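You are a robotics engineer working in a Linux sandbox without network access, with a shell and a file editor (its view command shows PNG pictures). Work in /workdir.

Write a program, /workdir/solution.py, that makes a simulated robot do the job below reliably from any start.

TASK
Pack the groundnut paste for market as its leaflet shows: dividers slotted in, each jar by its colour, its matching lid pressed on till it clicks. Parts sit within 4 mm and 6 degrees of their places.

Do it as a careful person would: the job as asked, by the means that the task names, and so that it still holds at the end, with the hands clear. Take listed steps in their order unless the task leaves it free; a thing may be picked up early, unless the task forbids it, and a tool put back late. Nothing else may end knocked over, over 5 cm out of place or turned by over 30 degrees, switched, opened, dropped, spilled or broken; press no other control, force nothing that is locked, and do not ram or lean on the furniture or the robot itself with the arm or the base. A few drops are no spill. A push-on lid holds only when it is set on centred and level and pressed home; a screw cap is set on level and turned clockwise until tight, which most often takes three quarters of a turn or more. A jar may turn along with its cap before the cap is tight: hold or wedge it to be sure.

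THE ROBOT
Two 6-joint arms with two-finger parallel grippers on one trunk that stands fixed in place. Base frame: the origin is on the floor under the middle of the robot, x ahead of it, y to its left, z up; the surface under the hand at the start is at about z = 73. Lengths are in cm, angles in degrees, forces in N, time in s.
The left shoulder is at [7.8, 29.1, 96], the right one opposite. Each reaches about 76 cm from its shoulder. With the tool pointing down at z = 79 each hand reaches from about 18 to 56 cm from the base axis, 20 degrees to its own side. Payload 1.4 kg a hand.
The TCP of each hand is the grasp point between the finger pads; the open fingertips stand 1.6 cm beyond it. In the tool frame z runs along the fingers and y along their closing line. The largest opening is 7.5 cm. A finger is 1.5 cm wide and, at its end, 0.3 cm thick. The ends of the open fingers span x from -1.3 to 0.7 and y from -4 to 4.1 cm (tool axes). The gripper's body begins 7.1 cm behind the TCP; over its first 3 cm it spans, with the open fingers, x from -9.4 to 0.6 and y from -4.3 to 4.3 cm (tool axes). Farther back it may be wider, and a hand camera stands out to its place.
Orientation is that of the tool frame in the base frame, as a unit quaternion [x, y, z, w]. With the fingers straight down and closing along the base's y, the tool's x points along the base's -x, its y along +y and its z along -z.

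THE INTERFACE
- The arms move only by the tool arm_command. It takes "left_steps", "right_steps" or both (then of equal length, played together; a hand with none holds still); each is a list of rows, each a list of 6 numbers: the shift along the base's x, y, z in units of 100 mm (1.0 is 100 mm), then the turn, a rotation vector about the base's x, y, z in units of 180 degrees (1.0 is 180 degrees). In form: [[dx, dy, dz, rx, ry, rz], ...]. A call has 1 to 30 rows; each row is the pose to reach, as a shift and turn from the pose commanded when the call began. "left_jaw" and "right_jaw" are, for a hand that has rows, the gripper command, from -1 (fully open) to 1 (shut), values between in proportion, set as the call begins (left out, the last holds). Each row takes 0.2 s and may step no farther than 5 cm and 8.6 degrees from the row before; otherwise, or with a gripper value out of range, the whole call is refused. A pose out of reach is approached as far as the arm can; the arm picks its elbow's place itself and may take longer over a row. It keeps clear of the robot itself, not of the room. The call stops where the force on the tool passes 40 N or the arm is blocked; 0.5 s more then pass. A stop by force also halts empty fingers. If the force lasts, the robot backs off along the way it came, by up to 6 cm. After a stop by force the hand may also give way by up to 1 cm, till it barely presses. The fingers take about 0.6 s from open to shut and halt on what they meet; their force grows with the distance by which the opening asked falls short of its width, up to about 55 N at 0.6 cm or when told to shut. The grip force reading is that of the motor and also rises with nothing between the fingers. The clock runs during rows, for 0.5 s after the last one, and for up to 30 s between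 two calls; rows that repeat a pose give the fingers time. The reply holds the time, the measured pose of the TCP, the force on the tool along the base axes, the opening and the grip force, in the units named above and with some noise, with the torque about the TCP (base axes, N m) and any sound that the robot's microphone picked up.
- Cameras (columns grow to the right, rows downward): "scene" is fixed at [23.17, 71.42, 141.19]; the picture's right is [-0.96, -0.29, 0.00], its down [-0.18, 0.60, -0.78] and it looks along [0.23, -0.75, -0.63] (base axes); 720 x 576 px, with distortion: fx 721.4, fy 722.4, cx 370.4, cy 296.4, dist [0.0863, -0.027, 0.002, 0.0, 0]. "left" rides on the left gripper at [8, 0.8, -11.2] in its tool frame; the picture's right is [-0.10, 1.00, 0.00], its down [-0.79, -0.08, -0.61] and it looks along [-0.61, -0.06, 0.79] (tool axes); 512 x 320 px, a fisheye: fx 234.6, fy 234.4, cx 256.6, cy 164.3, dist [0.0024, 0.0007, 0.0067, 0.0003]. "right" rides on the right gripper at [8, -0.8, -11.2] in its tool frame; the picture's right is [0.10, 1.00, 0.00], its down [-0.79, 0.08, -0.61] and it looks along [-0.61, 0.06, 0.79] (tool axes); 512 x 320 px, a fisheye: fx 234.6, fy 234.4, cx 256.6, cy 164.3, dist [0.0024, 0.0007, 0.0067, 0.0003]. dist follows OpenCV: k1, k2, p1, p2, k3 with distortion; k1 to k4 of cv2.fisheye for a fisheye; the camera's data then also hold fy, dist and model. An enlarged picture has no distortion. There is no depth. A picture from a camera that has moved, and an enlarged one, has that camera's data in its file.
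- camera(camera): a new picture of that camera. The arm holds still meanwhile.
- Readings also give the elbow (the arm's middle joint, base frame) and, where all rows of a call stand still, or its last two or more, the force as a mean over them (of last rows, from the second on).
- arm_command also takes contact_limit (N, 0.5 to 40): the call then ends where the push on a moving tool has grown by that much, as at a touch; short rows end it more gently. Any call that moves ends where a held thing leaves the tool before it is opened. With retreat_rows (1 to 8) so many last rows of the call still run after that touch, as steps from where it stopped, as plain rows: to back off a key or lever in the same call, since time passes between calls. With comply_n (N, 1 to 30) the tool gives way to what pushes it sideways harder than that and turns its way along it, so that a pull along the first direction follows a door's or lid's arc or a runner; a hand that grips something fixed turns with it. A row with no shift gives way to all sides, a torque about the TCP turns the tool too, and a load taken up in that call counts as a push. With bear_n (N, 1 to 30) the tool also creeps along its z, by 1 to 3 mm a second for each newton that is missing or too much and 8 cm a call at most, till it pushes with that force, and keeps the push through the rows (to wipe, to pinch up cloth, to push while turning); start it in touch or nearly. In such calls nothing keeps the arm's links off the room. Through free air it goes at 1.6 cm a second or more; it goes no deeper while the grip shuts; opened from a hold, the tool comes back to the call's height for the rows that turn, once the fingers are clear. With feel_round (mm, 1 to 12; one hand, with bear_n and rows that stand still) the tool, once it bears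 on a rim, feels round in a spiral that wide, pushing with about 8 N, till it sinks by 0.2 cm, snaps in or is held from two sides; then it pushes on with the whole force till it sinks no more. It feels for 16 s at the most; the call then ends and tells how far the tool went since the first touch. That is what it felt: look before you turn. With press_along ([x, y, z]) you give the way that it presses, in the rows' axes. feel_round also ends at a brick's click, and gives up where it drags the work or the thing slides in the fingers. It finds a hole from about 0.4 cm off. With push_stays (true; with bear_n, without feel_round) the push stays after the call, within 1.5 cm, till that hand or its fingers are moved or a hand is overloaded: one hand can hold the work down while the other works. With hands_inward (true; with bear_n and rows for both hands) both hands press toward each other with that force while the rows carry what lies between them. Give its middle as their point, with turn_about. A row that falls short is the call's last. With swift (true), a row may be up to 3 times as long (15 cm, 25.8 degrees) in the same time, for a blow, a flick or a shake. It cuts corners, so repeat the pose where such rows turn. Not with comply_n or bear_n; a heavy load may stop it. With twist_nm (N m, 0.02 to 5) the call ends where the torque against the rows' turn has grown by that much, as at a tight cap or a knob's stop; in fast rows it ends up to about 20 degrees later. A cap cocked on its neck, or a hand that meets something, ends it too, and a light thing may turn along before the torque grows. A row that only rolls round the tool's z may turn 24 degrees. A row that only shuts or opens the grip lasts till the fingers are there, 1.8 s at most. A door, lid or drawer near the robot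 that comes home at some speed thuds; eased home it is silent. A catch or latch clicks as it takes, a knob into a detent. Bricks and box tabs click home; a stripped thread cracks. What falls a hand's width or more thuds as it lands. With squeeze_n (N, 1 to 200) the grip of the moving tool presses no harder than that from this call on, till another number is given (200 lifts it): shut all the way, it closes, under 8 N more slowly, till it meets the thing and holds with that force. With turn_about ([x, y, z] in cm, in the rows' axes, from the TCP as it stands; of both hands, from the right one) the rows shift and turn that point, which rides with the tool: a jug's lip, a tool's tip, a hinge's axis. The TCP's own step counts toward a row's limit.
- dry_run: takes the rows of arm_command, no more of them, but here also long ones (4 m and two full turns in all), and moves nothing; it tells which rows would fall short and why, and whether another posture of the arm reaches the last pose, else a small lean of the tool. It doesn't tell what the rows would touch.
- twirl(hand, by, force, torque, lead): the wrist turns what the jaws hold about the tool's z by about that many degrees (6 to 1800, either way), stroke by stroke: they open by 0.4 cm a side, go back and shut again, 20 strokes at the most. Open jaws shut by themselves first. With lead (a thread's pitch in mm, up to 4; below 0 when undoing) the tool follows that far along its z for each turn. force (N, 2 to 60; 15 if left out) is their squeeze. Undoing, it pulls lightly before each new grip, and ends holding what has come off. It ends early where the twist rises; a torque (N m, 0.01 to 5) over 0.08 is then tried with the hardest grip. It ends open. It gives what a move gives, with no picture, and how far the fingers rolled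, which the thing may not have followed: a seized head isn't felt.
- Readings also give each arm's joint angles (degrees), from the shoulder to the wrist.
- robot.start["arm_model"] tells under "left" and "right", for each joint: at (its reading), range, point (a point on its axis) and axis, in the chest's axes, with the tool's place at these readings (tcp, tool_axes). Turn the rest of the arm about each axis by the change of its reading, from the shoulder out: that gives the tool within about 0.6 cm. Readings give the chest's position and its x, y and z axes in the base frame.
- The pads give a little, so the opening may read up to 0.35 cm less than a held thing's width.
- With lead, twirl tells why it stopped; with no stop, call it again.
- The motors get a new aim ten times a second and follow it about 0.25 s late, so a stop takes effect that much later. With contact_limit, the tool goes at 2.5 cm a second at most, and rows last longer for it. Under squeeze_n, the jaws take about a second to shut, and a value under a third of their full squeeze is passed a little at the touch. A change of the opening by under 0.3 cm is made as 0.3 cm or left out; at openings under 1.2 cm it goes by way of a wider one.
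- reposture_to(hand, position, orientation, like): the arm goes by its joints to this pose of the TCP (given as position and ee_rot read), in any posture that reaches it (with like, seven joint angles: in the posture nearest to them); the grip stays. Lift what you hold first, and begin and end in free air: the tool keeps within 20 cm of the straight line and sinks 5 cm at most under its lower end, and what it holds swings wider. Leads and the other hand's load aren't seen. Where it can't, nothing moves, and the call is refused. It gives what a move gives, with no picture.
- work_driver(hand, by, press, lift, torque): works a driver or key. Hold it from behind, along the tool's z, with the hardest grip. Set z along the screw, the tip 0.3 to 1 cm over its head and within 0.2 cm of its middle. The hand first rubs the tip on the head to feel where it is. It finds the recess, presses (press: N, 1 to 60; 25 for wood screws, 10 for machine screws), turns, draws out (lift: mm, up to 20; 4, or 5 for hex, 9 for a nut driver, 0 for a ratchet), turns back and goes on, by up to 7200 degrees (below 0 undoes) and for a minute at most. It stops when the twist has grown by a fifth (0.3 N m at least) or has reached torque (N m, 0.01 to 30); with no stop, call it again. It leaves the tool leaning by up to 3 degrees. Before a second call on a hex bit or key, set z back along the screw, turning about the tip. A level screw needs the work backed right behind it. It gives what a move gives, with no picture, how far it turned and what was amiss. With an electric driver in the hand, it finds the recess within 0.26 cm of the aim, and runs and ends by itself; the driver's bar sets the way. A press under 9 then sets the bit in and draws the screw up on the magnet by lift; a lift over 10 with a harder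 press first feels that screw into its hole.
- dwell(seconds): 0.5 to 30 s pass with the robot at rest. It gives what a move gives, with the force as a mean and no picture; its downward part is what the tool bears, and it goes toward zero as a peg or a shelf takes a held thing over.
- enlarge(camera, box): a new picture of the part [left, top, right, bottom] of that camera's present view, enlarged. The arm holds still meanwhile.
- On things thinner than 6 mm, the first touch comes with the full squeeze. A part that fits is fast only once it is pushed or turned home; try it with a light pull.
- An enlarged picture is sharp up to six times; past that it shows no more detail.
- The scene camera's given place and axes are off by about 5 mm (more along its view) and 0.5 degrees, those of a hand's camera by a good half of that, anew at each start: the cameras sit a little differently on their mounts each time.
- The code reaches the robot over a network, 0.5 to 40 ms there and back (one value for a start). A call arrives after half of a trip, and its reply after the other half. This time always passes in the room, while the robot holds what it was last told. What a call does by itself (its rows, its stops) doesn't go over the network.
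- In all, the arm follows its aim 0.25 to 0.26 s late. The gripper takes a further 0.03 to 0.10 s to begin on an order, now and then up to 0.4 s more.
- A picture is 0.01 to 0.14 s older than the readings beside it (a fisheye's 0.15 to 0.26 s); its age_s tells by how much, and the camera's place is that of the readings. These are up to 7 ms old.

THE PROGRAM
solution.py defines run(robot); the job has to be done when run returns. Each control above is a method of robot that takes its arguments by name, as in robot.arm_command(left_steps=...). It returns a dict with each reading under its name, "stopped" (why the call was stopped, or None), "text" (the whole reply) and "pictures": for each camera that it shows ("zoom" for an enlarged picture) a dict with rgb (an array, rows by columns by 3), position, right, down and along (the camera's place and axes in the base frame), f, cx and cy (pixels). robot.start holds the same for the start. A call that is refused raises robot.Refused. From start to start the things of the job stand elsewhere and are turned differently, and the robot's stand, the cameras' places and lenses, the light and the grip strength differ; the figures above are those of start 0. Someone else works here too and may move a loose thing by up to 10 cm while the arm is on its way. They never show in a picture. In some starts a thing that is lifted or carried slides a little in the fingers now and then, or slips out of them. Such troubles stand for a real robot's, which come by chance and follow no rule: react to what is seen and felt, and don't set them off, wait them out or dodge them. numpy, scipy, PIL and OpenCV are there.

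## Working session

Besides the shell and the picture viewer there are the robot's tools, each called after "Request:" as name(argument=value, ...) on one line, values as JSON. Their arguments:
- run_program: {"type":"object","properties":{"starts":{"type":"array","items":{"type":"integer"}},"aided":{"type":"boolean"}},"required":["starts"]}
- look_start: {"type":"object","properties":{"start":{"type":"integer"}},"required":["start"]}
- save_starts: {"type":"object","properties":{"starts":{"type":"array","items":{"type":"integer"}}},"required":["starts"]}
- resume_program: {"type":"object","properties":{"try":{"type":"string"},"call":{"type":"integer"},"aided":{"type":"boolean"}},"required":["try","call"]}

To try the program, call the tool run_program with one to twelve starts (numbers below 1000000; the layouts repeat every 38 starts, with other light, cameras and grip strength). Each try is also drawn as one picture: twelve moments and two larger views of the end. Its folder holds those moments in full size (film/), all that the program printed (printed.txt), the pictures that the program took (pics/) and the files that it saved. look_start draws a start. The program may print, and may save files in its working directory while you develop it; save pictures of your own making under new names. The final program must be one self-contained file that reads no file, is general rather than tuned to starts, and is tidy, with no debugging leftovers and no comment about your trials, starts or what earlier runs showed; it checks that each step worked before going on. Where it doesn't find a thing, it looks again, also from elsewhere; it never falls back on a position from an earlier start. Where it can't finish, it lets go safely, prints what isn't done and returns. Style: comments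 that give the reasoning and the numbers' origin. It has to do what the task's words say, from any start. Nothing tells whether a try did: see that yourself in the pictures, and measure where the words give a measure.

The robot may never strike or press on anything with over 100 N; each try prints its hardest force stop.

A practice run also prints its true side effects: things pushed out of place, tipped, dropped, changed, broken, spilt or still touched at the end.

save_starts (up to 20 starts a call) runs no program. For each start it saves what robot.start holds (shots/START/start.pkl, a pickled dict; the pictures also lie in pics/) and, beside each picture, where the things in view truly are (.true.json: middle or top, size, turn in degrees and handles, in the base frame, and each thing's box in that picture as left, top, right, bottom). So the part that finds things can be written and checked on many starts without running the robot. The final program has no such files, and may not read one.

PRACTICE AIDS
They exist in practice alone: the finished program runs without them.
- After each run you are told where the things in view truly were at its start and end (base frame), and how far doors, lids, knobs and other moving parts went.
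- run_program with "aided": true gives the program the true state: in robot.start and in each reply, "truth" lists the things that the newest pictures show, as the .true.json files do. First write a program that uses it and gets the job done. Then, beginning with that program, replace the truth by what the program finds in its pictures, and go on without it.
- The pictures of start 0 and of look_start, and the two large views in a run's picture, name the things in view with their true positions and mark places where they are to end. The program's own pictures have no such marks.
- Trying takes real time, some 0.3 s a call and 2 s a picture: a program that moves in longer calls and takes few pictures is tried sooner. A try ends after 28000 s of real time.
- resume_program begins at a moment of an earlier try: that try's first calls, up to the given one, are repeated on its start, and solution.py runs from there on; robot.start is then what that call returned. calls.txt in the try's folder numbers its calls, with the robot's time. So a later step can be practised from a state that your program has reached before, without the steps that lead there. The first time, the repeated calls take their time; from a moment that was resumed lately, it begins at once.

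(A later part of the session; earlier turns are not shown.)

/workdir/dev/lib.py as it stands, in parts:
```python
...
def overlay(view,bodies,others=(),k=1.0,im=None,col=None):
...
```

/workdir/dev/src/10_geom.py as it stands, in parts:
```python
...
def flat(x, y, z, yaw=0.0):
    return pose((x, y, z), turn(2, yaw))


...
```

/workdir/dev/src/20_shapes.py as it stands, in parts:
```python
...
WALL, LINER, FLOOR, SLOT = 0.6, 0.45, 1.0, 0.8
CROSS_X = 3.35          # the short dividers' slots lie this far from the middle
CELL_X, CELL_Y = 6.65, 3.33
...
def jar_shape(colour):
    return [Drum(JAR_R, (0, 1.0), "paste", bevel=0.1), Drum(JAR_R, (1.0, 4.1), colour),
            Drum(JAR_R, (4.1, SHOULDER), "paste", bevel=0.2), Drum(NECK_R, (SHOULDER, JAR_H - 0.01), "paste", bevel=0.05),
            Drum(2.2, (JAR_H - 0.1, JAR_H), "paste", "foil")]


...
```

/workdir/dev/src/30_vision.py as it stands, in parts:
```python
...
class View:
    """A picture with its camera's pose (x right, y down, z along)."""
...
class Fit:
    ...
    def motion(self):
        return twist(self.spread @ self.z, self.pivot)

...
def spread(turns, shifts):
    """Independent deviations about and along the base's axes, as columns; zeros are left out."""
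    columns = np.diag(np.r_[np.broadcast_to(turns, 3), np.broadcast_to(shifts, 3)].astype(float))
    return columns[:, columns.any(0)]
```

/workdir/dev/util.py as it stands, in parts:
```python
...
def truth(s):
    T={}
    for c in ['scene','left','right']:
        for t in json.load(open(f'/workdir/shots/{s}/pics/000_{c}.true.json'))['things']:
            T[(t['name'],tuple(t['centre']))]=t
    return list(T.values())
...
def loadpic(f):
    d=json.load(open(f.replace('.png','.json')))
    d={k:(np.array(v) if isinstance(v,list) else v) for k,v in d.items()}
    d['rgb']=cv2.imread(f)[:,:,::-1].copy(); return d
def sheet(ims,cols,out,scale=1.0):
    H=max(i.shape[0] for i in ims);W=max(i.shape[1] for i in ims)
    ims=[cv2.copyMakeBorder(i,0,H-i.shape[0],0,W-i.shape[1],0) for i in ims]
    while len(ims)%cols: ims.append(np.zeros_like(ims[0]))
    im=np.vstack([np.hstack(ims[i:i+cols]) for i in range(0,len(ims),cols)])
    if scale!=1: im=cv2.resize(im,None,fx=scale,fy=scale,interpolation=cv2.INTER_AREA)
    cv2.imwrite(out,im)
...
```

```bash
cd /workdir/dev; cat src/30_vision.py; cat lib.py util.py sh.py
```

```text
# ---------------------------------------------------------------------------
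# Fitting solids to pictures
# ---------------------------------------------------------------------------

class View:
    """A picture with its camera's pose (x right, y down, z along)."""

    def __init__(self, picture):
        axes = np.array([picture["right"], picture["down"], picture["along"]], float).T
        self.T = pose(picture["position"], Rotation.from_matrix(axes).as_matrix())
        self.f = np.array([picture["f"], picture.get("fy", picture["f"])], float)
        self.centre = np.array([picture["cx"], picture["cy"]], float)
        self.dist, self.model = picture.get("dist"), picture.get("model")
        self.rgb = cv2.GaussianBlur(np.asarray(picture["rgb"], np.float32), (0, 0), 0.7)
        self.size = np.array(self.rgb.shape[1::-1])

    def project(self, points):
        """Pixels of points of the base frame; those behind the camera land far outside."""
        Y = apply(inv(self.T), points)
        xy = Y[..., :2] / np.maximum(Y[..., 2:], 0.05)
        r2 = np.minimum((xy ** 2).sum(-1, keepdims=True), 400)
        if self.model == "fisheye":
            angle = np.arctan(np.sqrt(r2))
            xy = unit(xy) * angle * (1 + sum(k * angle ** (2 * i + 2) for i, k in enumerate(self.dist)))
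        elif self.dist is not None:
            k1, k2, p1, p2, k3 = self.dist
            r2, x, y = np.minimum(r2, 1), xy[..., :1], xy[..., 1:]
            xy = xy * (1 + k1 * r2 + k2 * r2 ** 2 + k3 * r2 ** 3) + np.concatenate(
                [2 * p1 * x * y + p2 * (r2 + 2 * x * x), p1 * (r2 + 2 * y * y) + 2 * p2 * x * y], -1)
        return np.where(Y[..., 2:] > 0.5, xy * self.f + self.centre, -1e4)

    def inside(self, pixels, margin=0):
        return ((pixels >= margin) & (pixels <= self.size - 1 - margin)).all(-1)


def sample(image, pixels):
    """The image's values at an array of pixels (any shape, x and y last)."""
    flat_pixels = pixels.reshape(-1, 2).astype(np.float32)
    # cv2.remap takes maps of under 32767 rows and columns, so they are folded.
    padded = np.zeros((-(-len(flat_pixels) // 1024) * 1024, 2), np.float32)
    padded[:len(flat_pixels)] = flat_pixels
    values = cv2.remap(image, padded.reshape(-1, 1024, 2), None, cv2.INTER_LINEAR, borderMode=cv2.BORDER_REPLICATE)
    return values.reshape(len(padded), -1)[:len(flat_pixels)].reshape(pixels.shape[:-1] + image.shape[2:])


def features(rgb):
    """Log brightness and the two log colour ratios; the 8 calms the grain of dark pixels."""
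    r, g, b = np.moveaxis(np.log(rgb + 8.0), -1, 0)
    return np.stack([(r + g) / 2, r - g, g - b], -1)


def cast(scene, eye, rays):
    """What each ray meets first in a scene of (pose, solids): distance, stuff, normal, index of the body."""
    far = np.full(len(rays), np.inf)
    stuff, normal, body = np.zeros(len(rays), int), np.tile(UP, (len(rays), 1)), np.full(len(rays), -1)
    for index, (T, solids) in enumerate(scene):
        local_eye, local_rays = apply(inv(T), eye), rays @ T[:3, :3]
        for solid in solids:
            t, n = solid.hit(local_eye, local_rays)
            nearer = t < far
            if nearer.any():
                far[nearer], normal[nearer], body[nearer] = t[nearer], n[nearer] @ T[:3, :3].T, index
                stuff[nearer] = np.where(n[nearer, 2] > 0.9, STUFF_ID[solid.top], STUFF_ID[solid.stuff])
    return far, stuff, normal, body


class Outline:
    """The edges of some bodies that a view should show, and the change of colour across each."""

    def __init__(self, view, bodies, others):
        eye = view.T[:3, 3]
        points, tangents = [], []
        for T, solids in bodies:
            local_eye = apply(inv(T), eye)
            for solid in solids:
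                X, t, n1, n2 = solid.edges(local_eye)
                sight = unit(X - local_eye)
                front1, front2 = (n1 * sight).sum(1) < 1e-3, (n2 * sight).sum(1) < 1e-3
                # A rounded edge shows where the line of sight grazes it or, seen
                # from the front, in the middle of its rounding.
                out = unit(np.cross(sight, t))
                out *= np.sign((out * (n1 + n2)).sum(1))[:, None]
                out = np.where((front1 & front2)[:, None], unit(n1 + n2), out)
                sharp = ((n1 * n2).sum(1) < 0.5)[:, None]
                X = X + solid.bevel * (out - n1 - n2) * sharp
                points.append(apply(T, X[front1 | front2]))
                tangents.append(t[front1 | front2] @ T[:3, :3].T)
        X, t = np.vstack(points), np.vstack(tangents)
        keep = view.inside(view.project(X), 4)
        X, t = X[keep], t[keep]
        # Coinciding edges of touching solids count once.
        keep = np.unique(np.round(np.c_[X / 0.12, abs(t) * 2]), axis=0, return_index=True)[1]
        X, t = X[keep], t[keep]
        depth = norm(X - eye, axis=1)
        across = np.cross(unit(X - eye), t)
        slant = norm(across, axis=1)
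        aside = unit(across) * np.maximum(0.09, 1.5 * depth / view.f[0])[:, None]
        scene = list(bodies) + list(others)
        (far_a, stuff_a, normal_a, body_a), (far_b, stuff_b, normal_b, body_b) = (
            cast(scene, eye, unit(X + s * aside - eye)) for s in (-1, 1))
        own = ((body_a >= 0) & (body_a < len(bodies))) | ((body_b >= 0) & (body_b < len(bodies)))
        with np.errstate(invalid="ignore"):
            differs = (stuff_a != stuff_b) | ((normal_a * normal_b).sum(1) < 0.6) | (abs(far_a - far_b) > 1.5)
        keep = (own & differs & (np.minimum(far_a, far_b) > depth - 0.45) & (slant > 0.2)
                & (stuff_a != STUFF_ID["hidden"]) & (stuff_b != STUFF_ID["hidden"]))
        self.view, self.points, self.tangents, self.aside = view, X[keep], t[keep], aside[keep]
        self.step = CHROMA[stuff_b[keep]] - CHROMA[stuff_a[keep]]
        self.coloured = norm(self.step, axis=1) > 0.4
        # Bare wood is brighter than the table and the fingers; elsewhere the sign is unknown.
        light = [np.isin(s[keep], (STUFF_ID["pale"], STUFF_ID["wood"])) for s in (stuff_a, stuff_b)]
        pale_top = [(s[keep] == STUFF_ID["pale"]) & (n[keep, 2] > 0.8) for s, n in ((stuff_a, normal_a), (stuff_b, normal_b))]
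        dark = [s[keep] == STUFF_ID["dark"] for s in (stuff_a, stuff_b)]
        self.sign = np.sign(pale_top[1] * 1.0 - pale_top[0] + (light[1] & dark[0]) - (light[0] & dark[1]))

    def linearise(self, motion, pivot):
        """Pixels, edge normals, edge lengths and the pixels' change with a further twist."""
        X = apply(motion, self.points)
        pixels = self.view.project(X)
        along = self.view.project(X + self.tangents @ motion[:3, :3].T * 0.05) - pixels
        normals = unit(along[:, ::-1] * [-1, 1])
        normals *= np.sign(((self.view.project(X + self.aside) - pixels) * normals).sum(1))[:, None]
        change = np.stack([(self.view.project(apply(twist(e * 0.01, pivot), X)) - pixels) / 0.01 for e in np.eye(6)], -1)
        return pixels, normals, norm(along, axis=1) * EDGE_STEP / 0.05, change

    def match(self, jump):
        """How well a jump of features (..., edges, 3) suits each edge, from 0 to 1."""
        size = np.maximum((self.step ** 2).sum(1), 1e-6)
        by_colour = np.clip((jump[..., 1:] * self.step).sum(-1) / size / 0.5, 0, 1)
        contrast = np.where(self.sign == 0, norm(jump, axis=-1), jump[..., 0] * self.sign)
        return np.where(self.coloured, by_colour, np.clip(contrast / 0.3, 0, 1) * np.where(self.sign == 0, 0.4, 0.7))

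    def peaks(self, pixels, normals, lengths, reach):
        """The four best steps of colour across each edge within reach: offsets (px) and weights."""
        offsets = np.arange(-reach - 3, reach + 4)
        along = normals[:, ::-1] * [-1, 1] * np.minimum(lengths, 14)[:, None]
        grid = (pixels[:, None, None] + offsets[:, None, None] * normals[:, None, None]
                + np.linspace(-0.4, 0.4, 5)[:, None] * along[:, None, None])
        profile = sample(self.view.rgb, grid).mean(2)
        slope = norm(profile[:, 2:] - profile[:, :-2], axis=-1)[:, 1:-1]
        before, here, after = slope[:, :-2], slope[:, 1:-1], slope[:, 2:]
        tone = features(profile)
        weight = self.match((tone[:, 5:-1] - tone[:, 1:-5]).transpose(1, 0, 2)).T
        weight = weight * ((here >= before) & (here > after)) * self.view.inside(grid[:, 3:-3, 2], 2)
        exact = offsets[3:-3] + np.clip(0.5 * (after - before) / np.maximum(2 * here - before - after, 1e-6), -0.5, 0.5)
        best = np.argsort(-weight, 1)[:, :4]
        return np.take_along_axis(exact, best, 1), np.take_along_axis(weight, best, 1)


class Fit:
    """Finds the common motion of some bodies that lays their edges on those in the views.

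    The motion is a twist about the pivot. `spread` (6 x k) holds its independent
    standard deviations as columns, so a fit can be tied to a plane or an axis.
    `others` are bodies that stay put and only hide things or lie behind them.
    """

    def __init__(self, views, bodies, others, pivot, spread, search=True):
        self.views, self.bodies, self.others, self.pivot, self.spread = views, bodies, others, pivot, spread
        self.z = np.zeros(spread.shape[1])
        self.cov = np.eye(len(self.z))
        self.score, self.count = 0.0, 0
        if search:
            self._search()
        for reach in (7, 4):
            self._refine(reach)

    @property
    def motion(self):
        return twist(self.spread @ self.z, self.pivot)

    def doubt(self, point):
        """Standard deviations of the fitted place of a point along the base's axes."""
        lever = np.c_[np.cross(np.eye(3), point - self.pivot).T * np.pi / 180, np.eye(3)] @ self.spread
        return np.sqrt(np.diag(lever @ self.cov @ lever.T))

    def _outlines(self):
        moved = [(self.motion @ T, solids) for T, solids in self.bodies]
        return [o for o in (Outline(view, moved, self.others) for view in self.views) if len(o.points)]

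    def _linearise(self, outline):
        pixels, normals, lengths, change = outline.linearise(np.eye(4), self.pivot + (self.spread @ self.z)[3:])
        return pixels, normals, lengths, change @ self.spread

    def _search(self):
        """Cross-entropy search: draw motions, keep the best, and look at ever finer detail."""
        rng = np.random.default_rng(0)
        root = np.eye(len(self.z)) * 1.3
        tones = {id(view): features(view.rgb) for view in self.views}
        for stage in range(9):
            if stage % 3 == 0:
                start = self.z
                found = [(o, *self._linearise(o)) for o in self._outlines()]
            if not found:
                return
            draws = self.z + rng.standard_normal((400, len(self.z))) @ root.T
            draws[0] = self.z
            total, edges = np.zeros(len(draws)), 0
            for outline, pixels, normals, _, change in found:
                scatter = np.median(norm(np.einsum("ni,nij->nj", normals, change) @ root, axis=1))
                width = float(np.clip(scatter * 0.35, 1.5, 7))
                tone = cv2.GaussianBlur(tones[id(outline.view)], (0, 0), width * 0.6)
                at = pixels + (change @ (draws - start).T).transpose(2, 0, 1)
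                jump = sample(tone, at + width * normals) - sample(tone, at - width * normals)
                total += (outline.match(jump) * outline.view.inside(at)).sum(1)
                edges += len(pixels)
            total = total / edges - 0.002 * (draws ** 2).sum(1)
            best = draws[np.argsort(-total)[:30]]
            self.z = best[:12].mean(0)
            root = np.linalg.cholesky(0.8 * np.atleast_2d(np.cov(best.T)) + 0.2 * root @ root.T)

    def _refine(self, reach):
        """Least squares on the nearest suitable steps of colour, with a window that narrows."""
        rows, offsets, weights, ideal = [], [], [], []
        for outline in self._outlines():
            pixels, normals, lengths, change = self._linearise(outline)
            offset, weight = outline.peaks(pixels, normals, lengths, reach)
            rows.append(np.einsum("ni,nij->nj", normals, change))
            offsets.append(offset)
            weights.append(weight)
            ideal.append(np.where(outline.coloured, 1.0, np.where(outline.sign == 0, 0.4, 0.7)))
        if not rows:
            self.score, self.count = 0.0, 0
            return
        J, offset, weight, ideal = np.vstack(rows), np.vstack(offsets), np.vstack(weights), np.concatenate(ideal)
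        step = np.zeros(len(self.z))
        for window in np.geomspace(reach / 2, 0.9, 8):
            miss = offset - (J @ step)[:, None]
            share = weight * np.exp(-0.5 * (miss / window) ** 2)
            trust = share.max(1) * share.sum(1) / (share.sum(1) + 0.05) / max(window, 1.2) ** 2
            target = (share * offset).sum(1) / np.maximum(share.sum(1), 1e-9)
            info = J.T @ (J * trust[:, None]) + np.eye(len(self.z))
            step = np.linalg.solve(info, J.T @ (trust * target) - self.z)
        self.z, self.cov = self.z + step, np.linalg.inv(info)
        found = (weight * (abs(offset - (J @ step)[:, None]) < 1.6)).max(1)
        self.score, self.count = found.sum() / ideal.sum(), int((found > 0.2).sum())


def spread(turns, shifts):
    """Independent deviations about and along the base's axes, as columns; zeros are left out."""
    columns = np.diag(np.r_[np.broadcast_to(turns, 3), np.broadcast_to(shifts, 3)].astype(float))
    return columns[:, columns.any(0)]

import glob,os,sys
from util import *
for _f in sorted(glob.glob('/workdir/dev/src/*.py')): exec(compile(open(_f).read(),_f,'exec'),globals())
np.set_printoptions(precision=2,suppress=True,linewidth=170)
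def overlay(view,bodies,others=(),k=1.0,im=None,col=None):
    if im is None:
        im=np.clip(view.rgb[:,:,::-1],0,255).astype('uint8').copy()
        if k!=1: im=cv2.resize(im,None,fx=k,fy=k,interpolation=cv2.INTER_CUBIC)
    o=Outline(view,bodies,others)
    if len(o.points):
        px,n,l,_=o.linearise(np.eye(4),np.zeros(3))
        for p,nn,ll,c in zip(px,n,l,o.coloured):
            t=np.array([-nn[1],nn[0]])*min(ll*.2,3);a=((p-t+.5)*k-.5)*16;b=((p+t+.5)*k-.5)*16
            cv2.line(im,tuple(a.astype(int)),tuple(b.astype(int)),col or((0,255,0) if c else (255,255,0)),1,16,4)
    return im
def tool_of(r,h): return pose(r[h+'_position'],Rotation.from_quat(r[h+'_ee_rot']).as_matrix())
def true_pose(t): return flat(t['centre'][0],t['centre'][1],t['foot_top_z'][0],t['yaw'])
import json,pickle,numpy as np,cv2
def truth(s):
    T={}
    for c in ['scene','left','right']:
        for t in json.load(open(f'/workdir/shots/{s}/pics/000_{c}.true.json'))['things']:
            T[(t['name'],tuple(t['centre']))]=t
    return list(T.values())
def start(s): return pickle.load(open(f'/workdir/shots/{s}/start.pkl','rb'))
def loadpic(f):
    d=json.load(open(f.replace('.png','.json')))
    d={k:(np.array(v) if isinstance(v,list) else v) for k,v in d.items()}
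    d['rgb']=cv2.imread(f)[:,:,::-1].copy(); return d
def sheet(ims,cols,out,scale=1.0):
    H=max(i.shape[0] for i in ims);W=max(i.shape[1] for i in ims)
    ims=[cv2.copyMakeBorder(i,0,H-i.shape[0],0,W-i.shape[1],0) for i in ims]
    while len(ims)%cols: ims.append(np.zeros_like(ims[0]))
    im=np.vstack([np.hstack(ims[i:i+cols]) for i in range(0,len(ims),cols)])
    if scale!=1: im=cv2.resize(im,None,fx=scale,fy=scale,interpolation=cv2.INTER_AREA)
    cv2.imwrite(out,im)
def plot(series,size=(520,380),title='',eq=False):
    """series: list of (x,y,colour,line?)"""
    W,H=size;im=np.full((H,W,3),255,np.uint8)
    X=np.concatenate([np.asarray(s[0],float) for s in series]);Y=np.concatenate([np.asarray(s[1],float) for s in series])
    x0,x1,y0,y1=X.min(),X.max()+1e-9,Y.min(),Y.max()+1e-9
    f=lambda x,y:(int(45+(x-x0)/(x1-x0)*(W-60)),int(H-25-(y-y0)/(y1-y0)*(H-50)))
    for t in np.linspace(0,1,5):
        x=x0+t*(x1-x0);y=y0+t*(y1-y0)
        cv2.line(im,f(x,y0),f(x,y1),(225,)*3);cv2.line(im,f(x0,y),f(x1,y),(225,)*3)
        cv2.putText(im,'%.2f'%x,(f(x,y0)[0]-18,H-8),0,.4,(0,0,0));cv2.putText(im,'%.2f'%y,(0,f(x0,y)[1]),0,.4,(0,0,0))
    for s in series:
        P=[f(a,b) for a,b in zip(s[0],s[1])]
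        if len(s)<4 or s[3]: cv2.polylines(im,[np.array(P)],False,s[2],1,16)
        for p in P: cv2.circle(im,p,2,s[2],-1)
    cv2.putText(im,title,(50,15),0,.5,(0,0,0));return im
import sys,glob
from util import *
# sh.py run [cols] [from] [to] [scale]
d=sorted(glob.glob(f'/workdir/runs/{sys.argv[1]}*'))[-1] if sys.argv[1]!='last' else sorted(glob.glob('/workdir/runs/*'))[-1]
a=sys.argv[2:]+['4','3','1000','1'][len(sys.argv)-2:]
fs=sorted(glob.glob(d+'/pics/*.png'),key=lambda f:int(f.split('/')[-1].split('_')[0]))[int(a[1]):int(a[2])]
ims=[]
for f in fs:
    im=cv2.imread(f);k=512/max(im.shape[:2]);im=cv2.resize(im,None,fx=k,fy=k,interpolation=cv2.INTER_AREA)
    cv2.putText(im,f.split('/')[-1][:-4],(3,14),0,.5,(0,255,0),1);ims.append(im)
sheet(ims,int(a[0]),'/workdir/dev/v/a.png',float(a[3]));print(d,len(fs))
```

```bash
cd /workdir/dev; cat ex_base.py ex_kin.py e5.py; ls ../runs
```

```text
import numpy as np, cv2, pickle
from scipy.spatial.transform import Rotation as Ro
np.set_printoptions(precision=2,suppress=True,linewidth=170)
D=np.radians
def frame(psi,th):
    h=np.array([np.cos(D(psi)),np.sin(D(psi)),0]);Z=np.array([0,0,1.])
    z=h*np.sin(D(th))-Z*np.cos(D(th));x=-h*np.cos(D(th))-Z*np.sin(D(th))
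    return np.c_[x,np.cross(z,x),z]
class A:
    def __init__(s,robot,h): s.r=robot;s.h=h;s.up(robot.start)
    def up(s,r):
        s.last=r;s.p=np.array(r[s.h+'_position']);s.R=Ro.from_quat(r[s.h+'_ee_rot']).as_matrix();s.F=np.array(r[s.h+'_wrist_force']);s.op=r[s.h+'_opening'];return r
    def step(s,d,w=(0,0,0),n=None,hold=1,jaw=None,v=2.5,**k):
        d=np.array(d,float);w=np.array(w,float)
        n=n or int(min(28,max(1,np.ceil(max(np.linalg.norm(d)/v,np.linalg.norm(w)/7)))))
        rows=[[float(x) for x in np.r_[d/10,w/180]*min(1,(i+1)/n)] for i in range(n+hold)]
        k[s.h+'_steps']=rows
        if jaw is not None:k[s.h+'_jaw']=jaw
        return s.up(s.r.arm_command(**k))
    def err(s,p,R): return np.array(p)-s.p,np.degrees(Ro.from_matrix(R@s.R.T).as_rotvec())
    def go(s,p,R,it=1,pr=False,**k):
        for i in range(it):
            r=s.step(*s.err(p,R),**k)
            if pr: print('  go',i,*s.err(p,R),s.F,r['stopped'],r['clock'])
        return r
def things(r,n): return [t for t in r['truth']['things'] if n in t['name']] if isinstance(r['truth'],dict) else [t for t in r['truth'] if n in t['name']]
def rz(a): return Ro.from_euler('z',a,degrees=True).as_matrix()
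def ry(a): return Ro.from_euler('y',a,degrees=True).as_matrix()
def rx(a): return Ro.from_euler('x',a,degrees=True).as_matrix()
DOWN=np.diag([-1.,1,-1])
def fk(side,q):
    az,a,b,c,sw,ro=q
    r=2+26.4*np.sin(D(a))+25.22*np.cos(D(103.76-a-b))+7.4*np.sin(D(180-a-b-c))
    h=26.4*np.cos(D(a))+25.22*np.sin(D(103.76-a-b))-7.4*np.cos(D(180-a-b-c))
    R=rz(az)@ry(a+b+c-180)@rx(sw)@rz(ro)@DOWN
    return np.array([6,30.*side,96])+rz(az)@[r,0,h]+R@[4.4,0,16.63],R
def ik(side,p,R):
    P5=p-R@[4.4,0,16.63]-[6,30.*side,96]
    az=np.degrees(np.arctan2(P5[1],P5[0]))
    ph,sw,ro=Ro.from_matrix(rz(-az)@R@DOWN).as_euler('YXZ',degrees=True);ph=-ph
    r=np.hypot(*P5[:2])-7.4*np.sin(D(ph))-2;h=P5[2]+7.4*np.cos(D(ph));d=min(np.hypot(r,h),51.61)
    a=90-np.degrees(np.arccos((26.4**2+d*d-25.22**2)/(2*26.4*d))+np.arctan2(h,r));b=193.76-np.degrees(np.arccos((26.4**2+25.22**2-d*d)/(2*26.4*25.22)))
    return np.array([az,a,b,180-ph-a-b,sw,ro])
class B(A):
    def __init__(s,robot,h):
        s.side=1 if h=='left' else -1
        super().__init__(robot,h);s.cp=s.p.copy();s.cR=s.R.copy()
    def up(s,r):
        super().up(r);j=r[s.h+'_joint angles'];s.q=np.array([-s.side*j[0],j[1],j[3],j[4],s.side*(j[5]-90),s.side*j[6]]);return r
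    def rows(s,poses,jaw=None,**k):
        k[s.h+'_steps']=[[float(x) for x in np.r_[(p-s.cp)/10,Ro.from_matrix(R@s.cR.T).as_rotvec()/np.pi]] for p,R in poses]
        if jaw is not None:k[s.h+'_jaw']=jaw
        r=s.up(s.r.arm_command(**k));s.cp,s.cR=poses[-1];return r
    def to(s,p,R,hold=1,v=2.5,**k):
        p=np.array(p,float);d=p-s.cp;w=Ro.from_matrix(R@s.cR.T).as_rotvec()
        n=int(min(28,max(1,np.ceil(max(np.linalg.norm(d)/v,np.linalg.norm(w)/D(7))))))
        return s.rows([(s.cp+d*t,Ro.from_rotvec(w*t).as_matrix()@s.cR) for t in np.minimum(1,np.arange(1,n+hold+1)/n)],**k)
    def qc(s): return ik(s.side,s.cp,s.cR)
DB=np.array([.55,2.2,-1.6,-1.3,-1.1,.8])
def settle(L,n=16,hi=1.2,lo=.3):
    q=L.qc();return L.rows([fk(L.side,q+DB*(hi+(lo-hi)*i/n)*(-1)**(i//2)) for i in range(n)]+[fk(L.side,q)])
def zoom(robot,cam,u,v,w,h=None):
    h=h or w
    return robot.enlarge(camera=cam,box=[int(u-w/2),int(v-h/2),int(u+w/2),int(v+h/2)])['pictures']['zoom']
def info(p): print({k:v for k,v in p.items() if k!='rgb'},p['rgb'].shape)
def okq(side,p,R):
    q=ik(side,np.array(p,float),R);return q[2]>42 and abs(q[3])<82 and abs(q[5])<110 and abs(q[4])<60
def jmove(L,q1,**k):
    q0=L.qc();n=1
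    while True:
        P=[fk(L.side,q0+(q1-q0)*t) for t in np.arange(n+1)/n]
        if all(np.linalg.norm(a[0]-b[0])<3.5 and Ro.from_matrix(a[1]@b[1].T).magnitude()<D(8) for a,b in zip(P,P[1:])):break
        n+=1
    for i in range(1,n+1,20): r=L.rows(P[i:i+20],**k)
    if r['stopped']:print('STOP',r['stopped'])
def run(robot):
    L=B(robot,'left');R=B(robot,'right')
    C=np.array([t for t in robot.start['truth'] if 'crate' in t['name']][0]['centre'])
    rng=np.random.default_rng(1);log=[]
    park=lambda a:jmove(a,ik(a.side,np.array([26,a.side*38,99.]),frame(0,0)))
    park(R);park(L)
    for a in (L,R):
        k=0
        while k<22:
            p=C+[rng.uniform(-9,0),rng.uniform(-8,8),rng.uniform(8,11)];psi=rng.choice([-90,90,0,0,rng.uniform(-100,100)]);th=rng.uniform(0,35)
            if not(okq(a.side,p,frame(psi,th)) and okq(a.side,p+[0,0,5],frame(psi,th))):continue
            k+=1
            jmove(a,ik(a.side,p+[0,0,5],frame(psi,th)));a.to(p,frame(psi,th))
            r={**a.last,**robot.enlarge(camera=a.h,box=[106,0,406,260])};log.append((a.h,0,r))
            settle(a,12)
            r={**a.last,**robot.enlarge(camera=a.h,box=[106,0,406,260])};log.append((a.h,1,r))
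            a.to(p+[0,0,5],frame(psi,th))
        park(a)
    fl=[]
    for a in (L,R):
        jmove(a,ik(a.side,np.array([38,a.side*5,90.]),frame(0,0)));settle(a)
        for jaw in (-1,0,.6,1):
            a.to(a.cp,a.cR,hold=4,jaw=jaw);fl.append((a.h,{**a.last,**robot.enlarge(camera=a.h,box=[106,60,406,320])}));fl.append((a.h,{**a.last,**robot.enlarge(camera=a.h,box=[176,100,336,220])}))
        if a is L:
          for psi,jaw in((15,-1),(-75,-1),(-75,1)):
            jmove(a,ik(a.side,np.array([42,5,86.]),frame(psi,0)),jaw=jaw);settle(a)
            c=robot.start['pictures']['scene'];Y=np.array([c['right'],c['down'],c['along']])@(a.p+[0,0,6]-c['position']);u,v=c['cx']+c['f']*Y[0]/Y[2],c['cy']+c['f']*Y[1]/Y[2]
            fl.append(("scene",{**a.last,**robot.enlarge(camera='scene',box=[int(u-130),int(v-100),int(u+130),int(v+100)])}))
        a.to(a.cp,a.cR,hold=4,jaw=-1);park(a)
    pickle.dump((log,fl,robot.start),open('log.pkl','wb'))
003_start1
004_start0
005_start0
006_start0
006_start3
007_start3
008_start3
009_start0
010_start28
010_start34
011_start28
011_start34
```

View /workdir/start0/pics/000_scene.png

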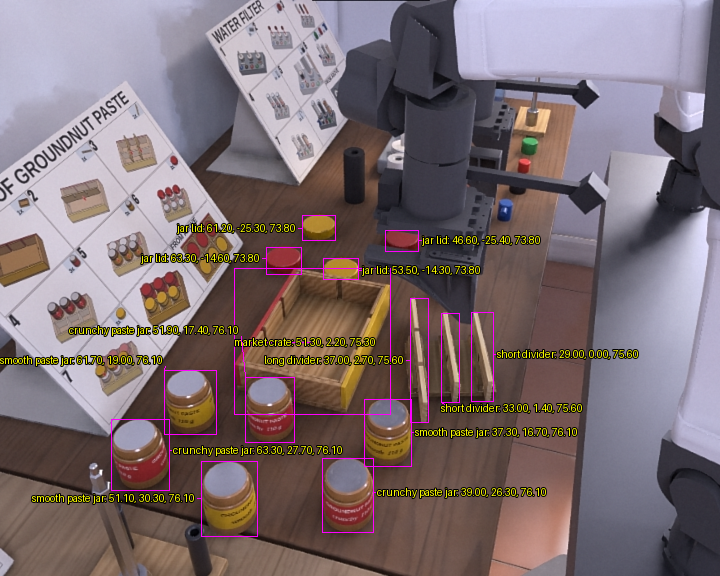

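```bash
cd /workdir/dev; python3 sh.py 009 4 3 27 0.8; ls ../runs/009_start0/pics | head -80; python3 -c "
from util import *
for t in truth(0): print(t)
"
```

```text
/workdir/runs/009_start0 13
000_left.json
000_left.png
000_right.json
000_right.png
000_scene.json
000_scene.png
008_left.json
008_left.png
009_zoom.json
009_zoom.png
010_zoom.json
010_zoom.png
011_zoom.json
011_zoom.png
012_zoom.json
012_zoom.png
013_zoom.json
013_zoom.png
014_right.json
014_right.png
015_zoom.json
015_zoom.png
021_left.json
021_left.png
022_zoom.json
022_zoom.png
023_zoom.json
023_zoom.png
024_zoom.json
024_zoom.png
025_zoom.json
025_zoom.png
{'name': 'market crate', 'centre': [51.3, 2.2, 75.3], 'size': [21.4, 14.8, 4.6], 'yaw': -89.0, 'tilt': 0, 'foot_top_z': [73.0, 77.6], 'box': [260, 141, 388, 220]}
{'name': 'long divider', 'centre': [37.0, 2.7, 75.6], 'size': [20.0, 0.6, 3.6], 'yaw': -72.0, 'tilt': 0, 'foot_top_z': [73.8, 77.4], 'box': [283, 96, 410, 140]}
{'name': 'short divider', 'centre': [29.0, 0.0, 75.6], 'size': [13.4, 0.6, 3.6], 'yaw': -72.0, 'tilt': 0, 'foot_top_z': [73.8, 77.4], 'box': [294, 47, 396, 88]}
{'name': 'short divider', 'centre': [33.0, 1.4, 75.6], 'size': [13.4, 0.6, 3.6], 'yaw': -72.0, 'tilt': 0, 'foot_top_z': [73.8, 77.4], 'box': [299, 75, 394, 113]}
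{'name': 'smooth paste jar', 'centre': [61.7, 19.0, 76.1], 'size': [5.4, 5.4, 6.2], 'yaw': -107.0, 'tilt': 0, 'foot_top_z': [73.0, 79.2], 'box': [373, 205, 386, 220]}
{'name': 'smooth paste jar', 'centre': [51.1, 30.3, 76.1], 'size': [5.4, 5.4, 6.2], 'yaw': 172.0, 'tilt': 0, 'foot_top_z': [73.0, 79.2], 'box': [415, 174, 447, 210]}
{'name': 'smooth paste jar', 'centre': [37.3, 16.7, 76.1], 'size': [5.4, 5.4, 6.2], 'yaw': -86.0, 'tilt': 0, 'foot_top_z': [73.0, 79.2], 'box': [395, 110, 436, 154]}
{'name': 'crunchy paste jar', 'centre': [63.3, 27.7, 76.1], 'size': [5.4, 5.4, 6.2], 'yaw': 46.0, 'tilt': 0, 'foot_top_z': [73.0, 79.2], 'box': [384, 209, 414, 243]}
{'name': 'crunchy paste jar', 'centre': [51.9, 17.4, 76.1], 'size': [5.4, 5.4, 6.2], 'yaw': -91.0, 'tilt': 0, 'foot_top_z': [73.0, 79.2], 'box': [374, 174, 404, 213]}
{'name': 'crunchy paste jar', 'centre': [39.0, 26.3, 76.1], 'size': [5.4, 5.4, 6.2], 'yaw': -55.0, 'tilt': 0, 'foot_top_z': [73.0, 79.2], 'box': [429, 126, 463, 166]}
{'name': 'jar lid', 'centre': [61.2, -25.3, 73.8], 'size': [5.5, 5.5, 1.6], 'yaw': 93.0, 'tilt': 0, 'foot_top_z': [73.0, 74.6], 'box': [187, 196, 195, 214]}
{'name': 'jar lid', 'centre': [53.5, -14.3, 73.8], 'size': [5.5, 5.5, 1.6], 'yaw': -56.0, 'tilt': 0, 'foot_top_z': [73.0, 74.6], 'box': [218, 169, 248, 195]}
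{'name': 'jar lid', 'centre': [38.3, -29.6, 73.8], 'size': [5.5, 5.5, 1.6], 'yaw': -174.0, 'tilt': 0, 'foot_top_z': [73.0, 74.6], 'box': [125, 86, 161, 124]}
{'name': 'jar lid', 'centre': [63.3, -14.6, 73.8], 'size': [5.5, 5.5, 1.6], 'yaw': 36.0, 'tilt': 0, 'foot_top_z': [73.0, 74.6], 'box': [218, 203, 243, 224]}
{'name': 'jar lid', 'centre': [46.6, -25.4, 73.8], 'size': [5.5, 5.5, 1.6], 'yaw': 96.0, 'tilt': 0, 'foot_top_z': [73.0, 74.6], 'box': [157, 132, 183, 159]}
{'name': 'jar lid', 'centre': [36.2, -14.7, 73.8], 'size': [5.5, 5.5, 1.6], 'yaw': -122.0, 'tilt': 0, 'foot_top_z': [73.0, 74.6], 'box': [214, 77, 253, 116]}
```

View /workdir/dev/v/a.png

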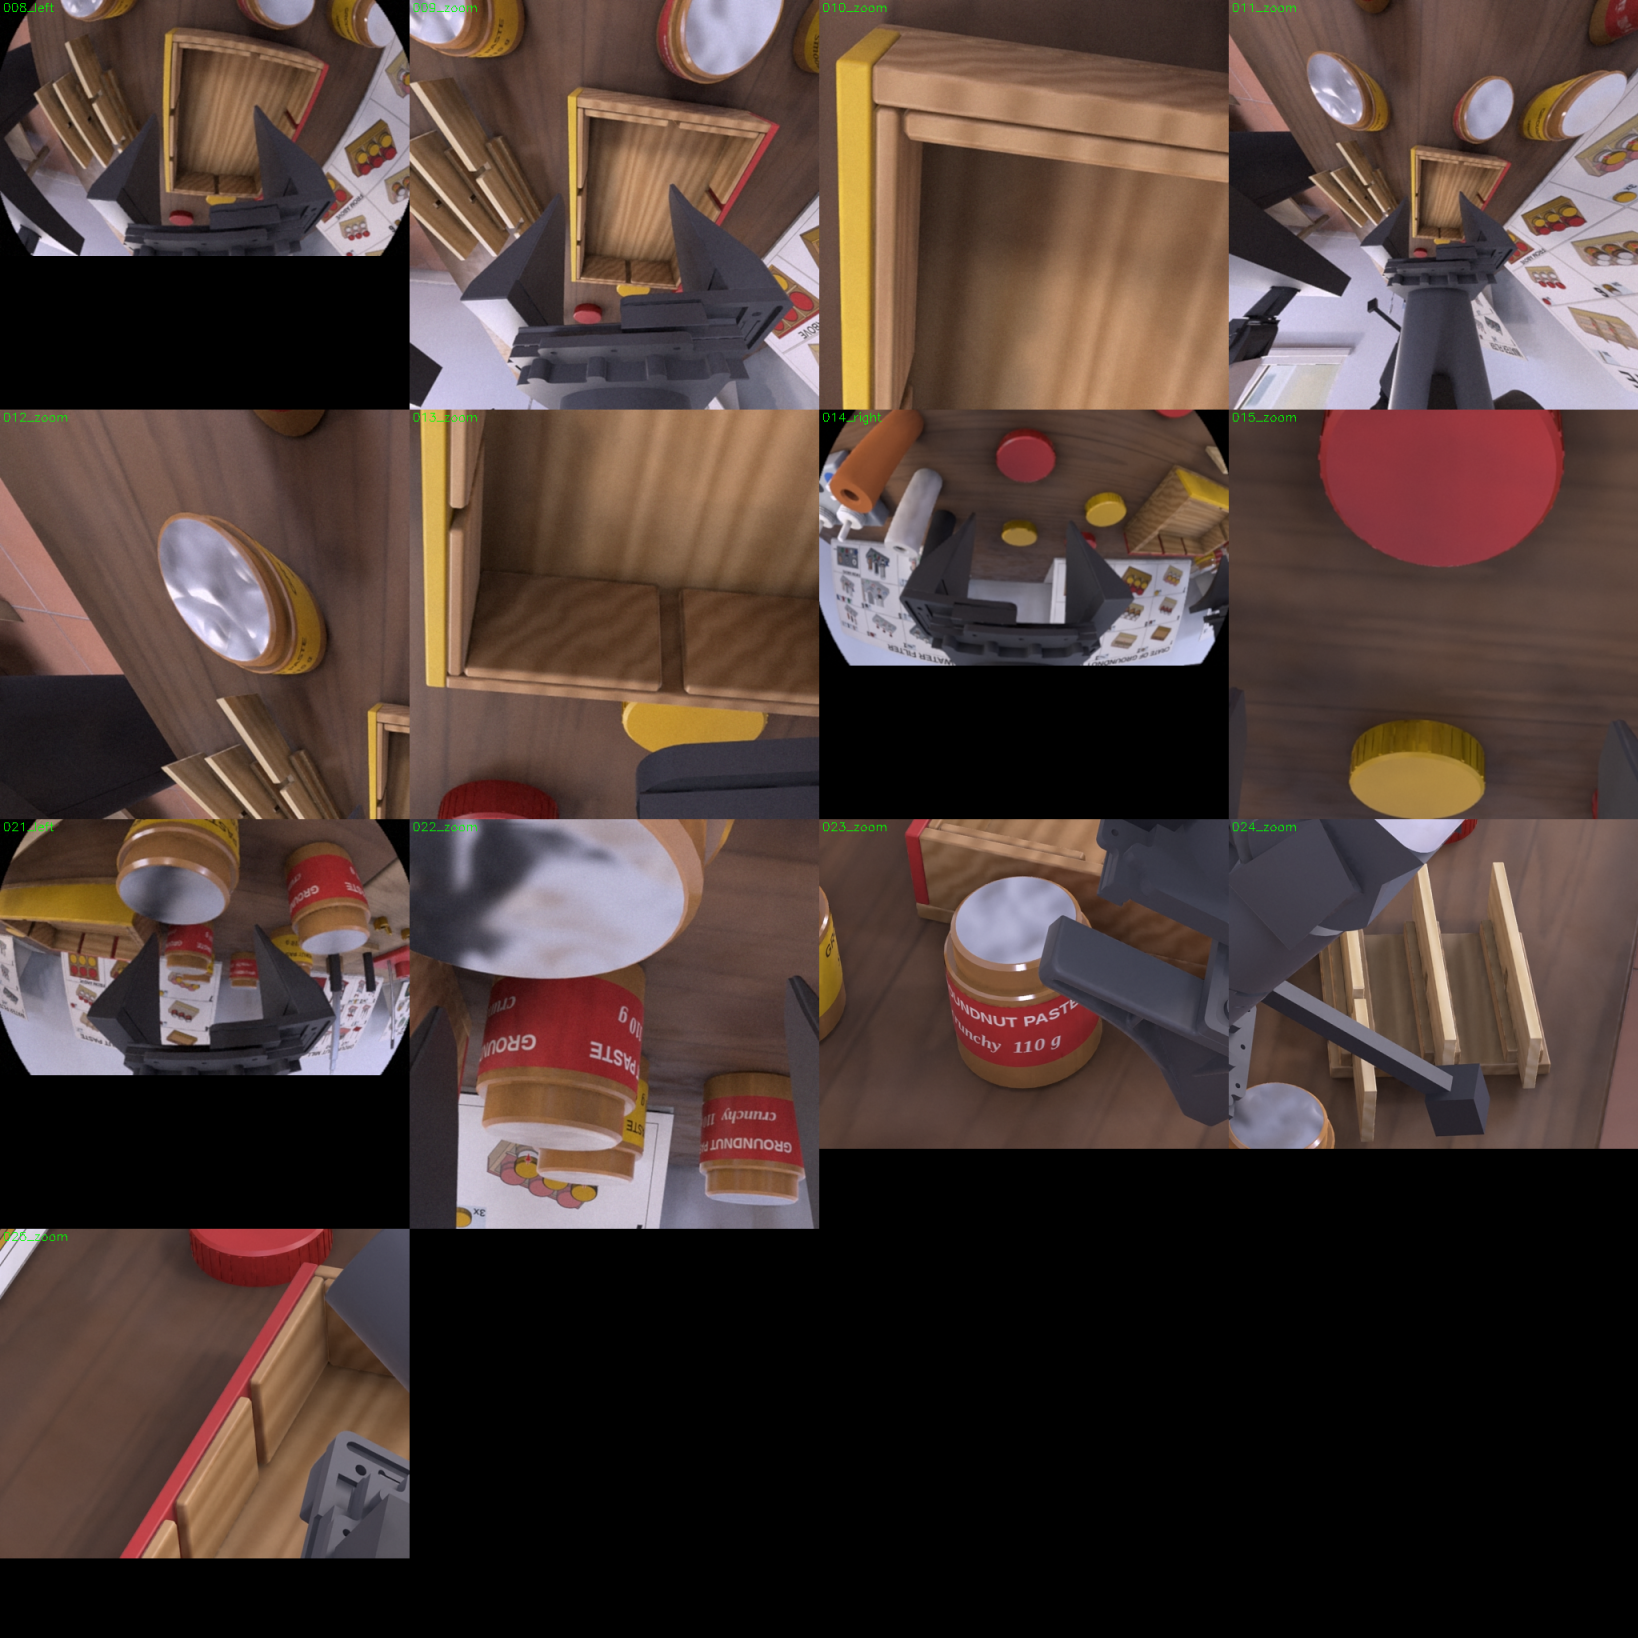

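```bash
cd /workdir/dev; cat > top.py <<'EOF'
from util import *
import sys
def draw(s,k=4):
    W,H=110,70
    im=np.full((H*k,W*k,3),255,np.uint8)
    f=lambda x,y:(int((55-y)*k),int((85-x)*k))
    for sd in(1,-1):
        for r in (48,62): cv2.circle(im,f(6,30*sd),r*k,(220,220,220),1)
    for t in truth(s):
        x,y=t['centre'][:2];a=np.radians(t['yaw']);L,Wd=t['size'][:2];n=t['name']
        if 'jar' in n:
            c=(0,0,220) if 'crunchy' in n else (0,190,220) if 'smooth' in n else (120,120,120)
            cv2.circle(im,f(x,y),int(2.7*k),c,-1)
        else:
            R=np.array([[np.cos(a),-np.sin(a)],[np.sin(a),np.cos(a)]])
            P=[f(*(R@[i*L/2,j*Wd/2]+[x,y])) for i,j in((1,1),(-1,1),(-1,-1),(1,-1))]
            cv2.polylines(im,[np.array(P)],True,(0,0,0),1)
            if 'crate' in n: cv2.line(im,P[0],P[1],(0,0,255),2)
    cv2.putText(im,str(s),(5,20),0,.7,(0,0,0),2);cv2.rectangle(im,(0,0),(W*k-1,H*k-1),(0,0,0))
    return im
sheet([draw(s,3) for s in range(38)],6,'v/b.png')
EOF
python3 top.py
```

```text
(no output)
```

View /workdir/dev/v/b.png

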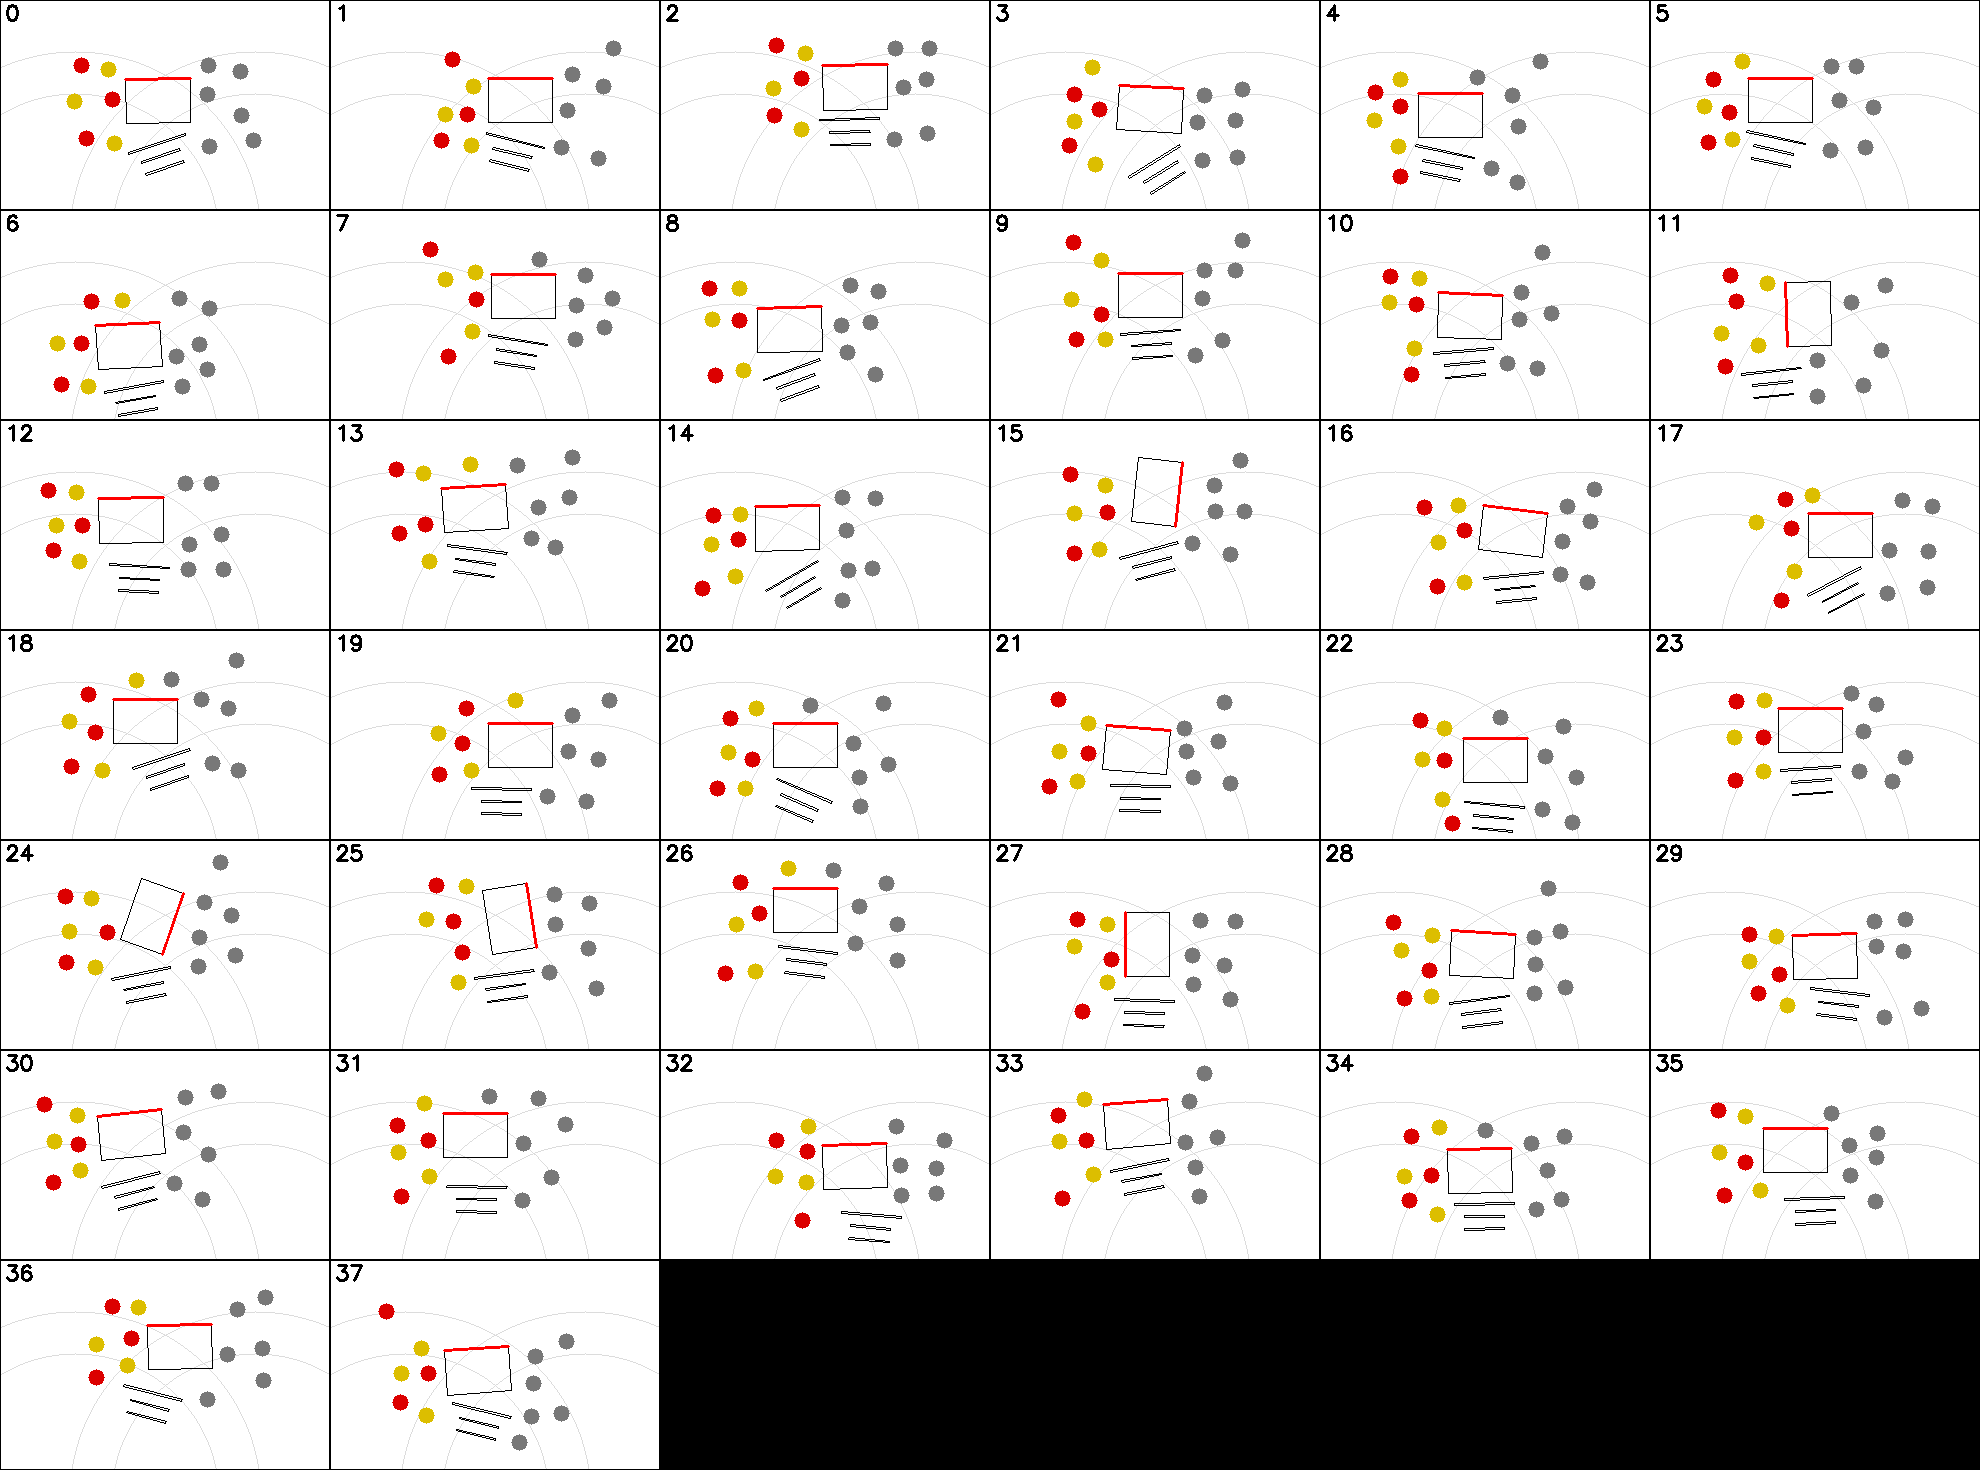

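```bash
cd /workdir/dev; sed -i 's/^WALL, LINER, FLOOR, SLOT = .*/WALL, LINER, FLOOR, SLOT = 0.6, 0.5, 0.9, 0.8/; s/^CROSS_X = 3.35 /CROSS_X = 3.3  /; s/^CELL_X, CELL_Y = .*/CELL_X, CELL_Y = 6.6, 3.3/' src/20_shapes.py
cat > t4.py <<'EOF'
from lib import *
d='/workdir/runs/009_start0/pics/'
T=truth(0)
ims=[]
v=View(loadpic(d+'023_zoom.png'))
J=flat(51.9,17.4,73)
f=Fit([v],[(J,jar_shape('red'))],[],J[:3,3],spread(0,[1,1,0]));print(f.score,f.motion[:3,3],v.f)
ims.append(overlay(v,[(f.motion@J,jar_shape('red'))],k=2)[100:1000,300:1100])
v=View(loadpic(d+'022_zoom.png'))
f=Fit([v],[(J,jar_shape('red'))],[],J[:3,3],spread(3,1));print(f.score,f.spread@f.z,v.f)
ims.append(overlay(v,[(f.motion@J,jar_shape('red'))],k=3)[450:1350,150:950])
sheet(ims,2,'v/a.png')
EOF
python3 t4.py
```

```text
0.28685336797855 [0.3  0.22 0.  ] [4205.6 4205.6]
0.31913645616915637 [ 3.56  3.67 -0.01  0.22  0.03  0.18] [795.2 795.2]
```

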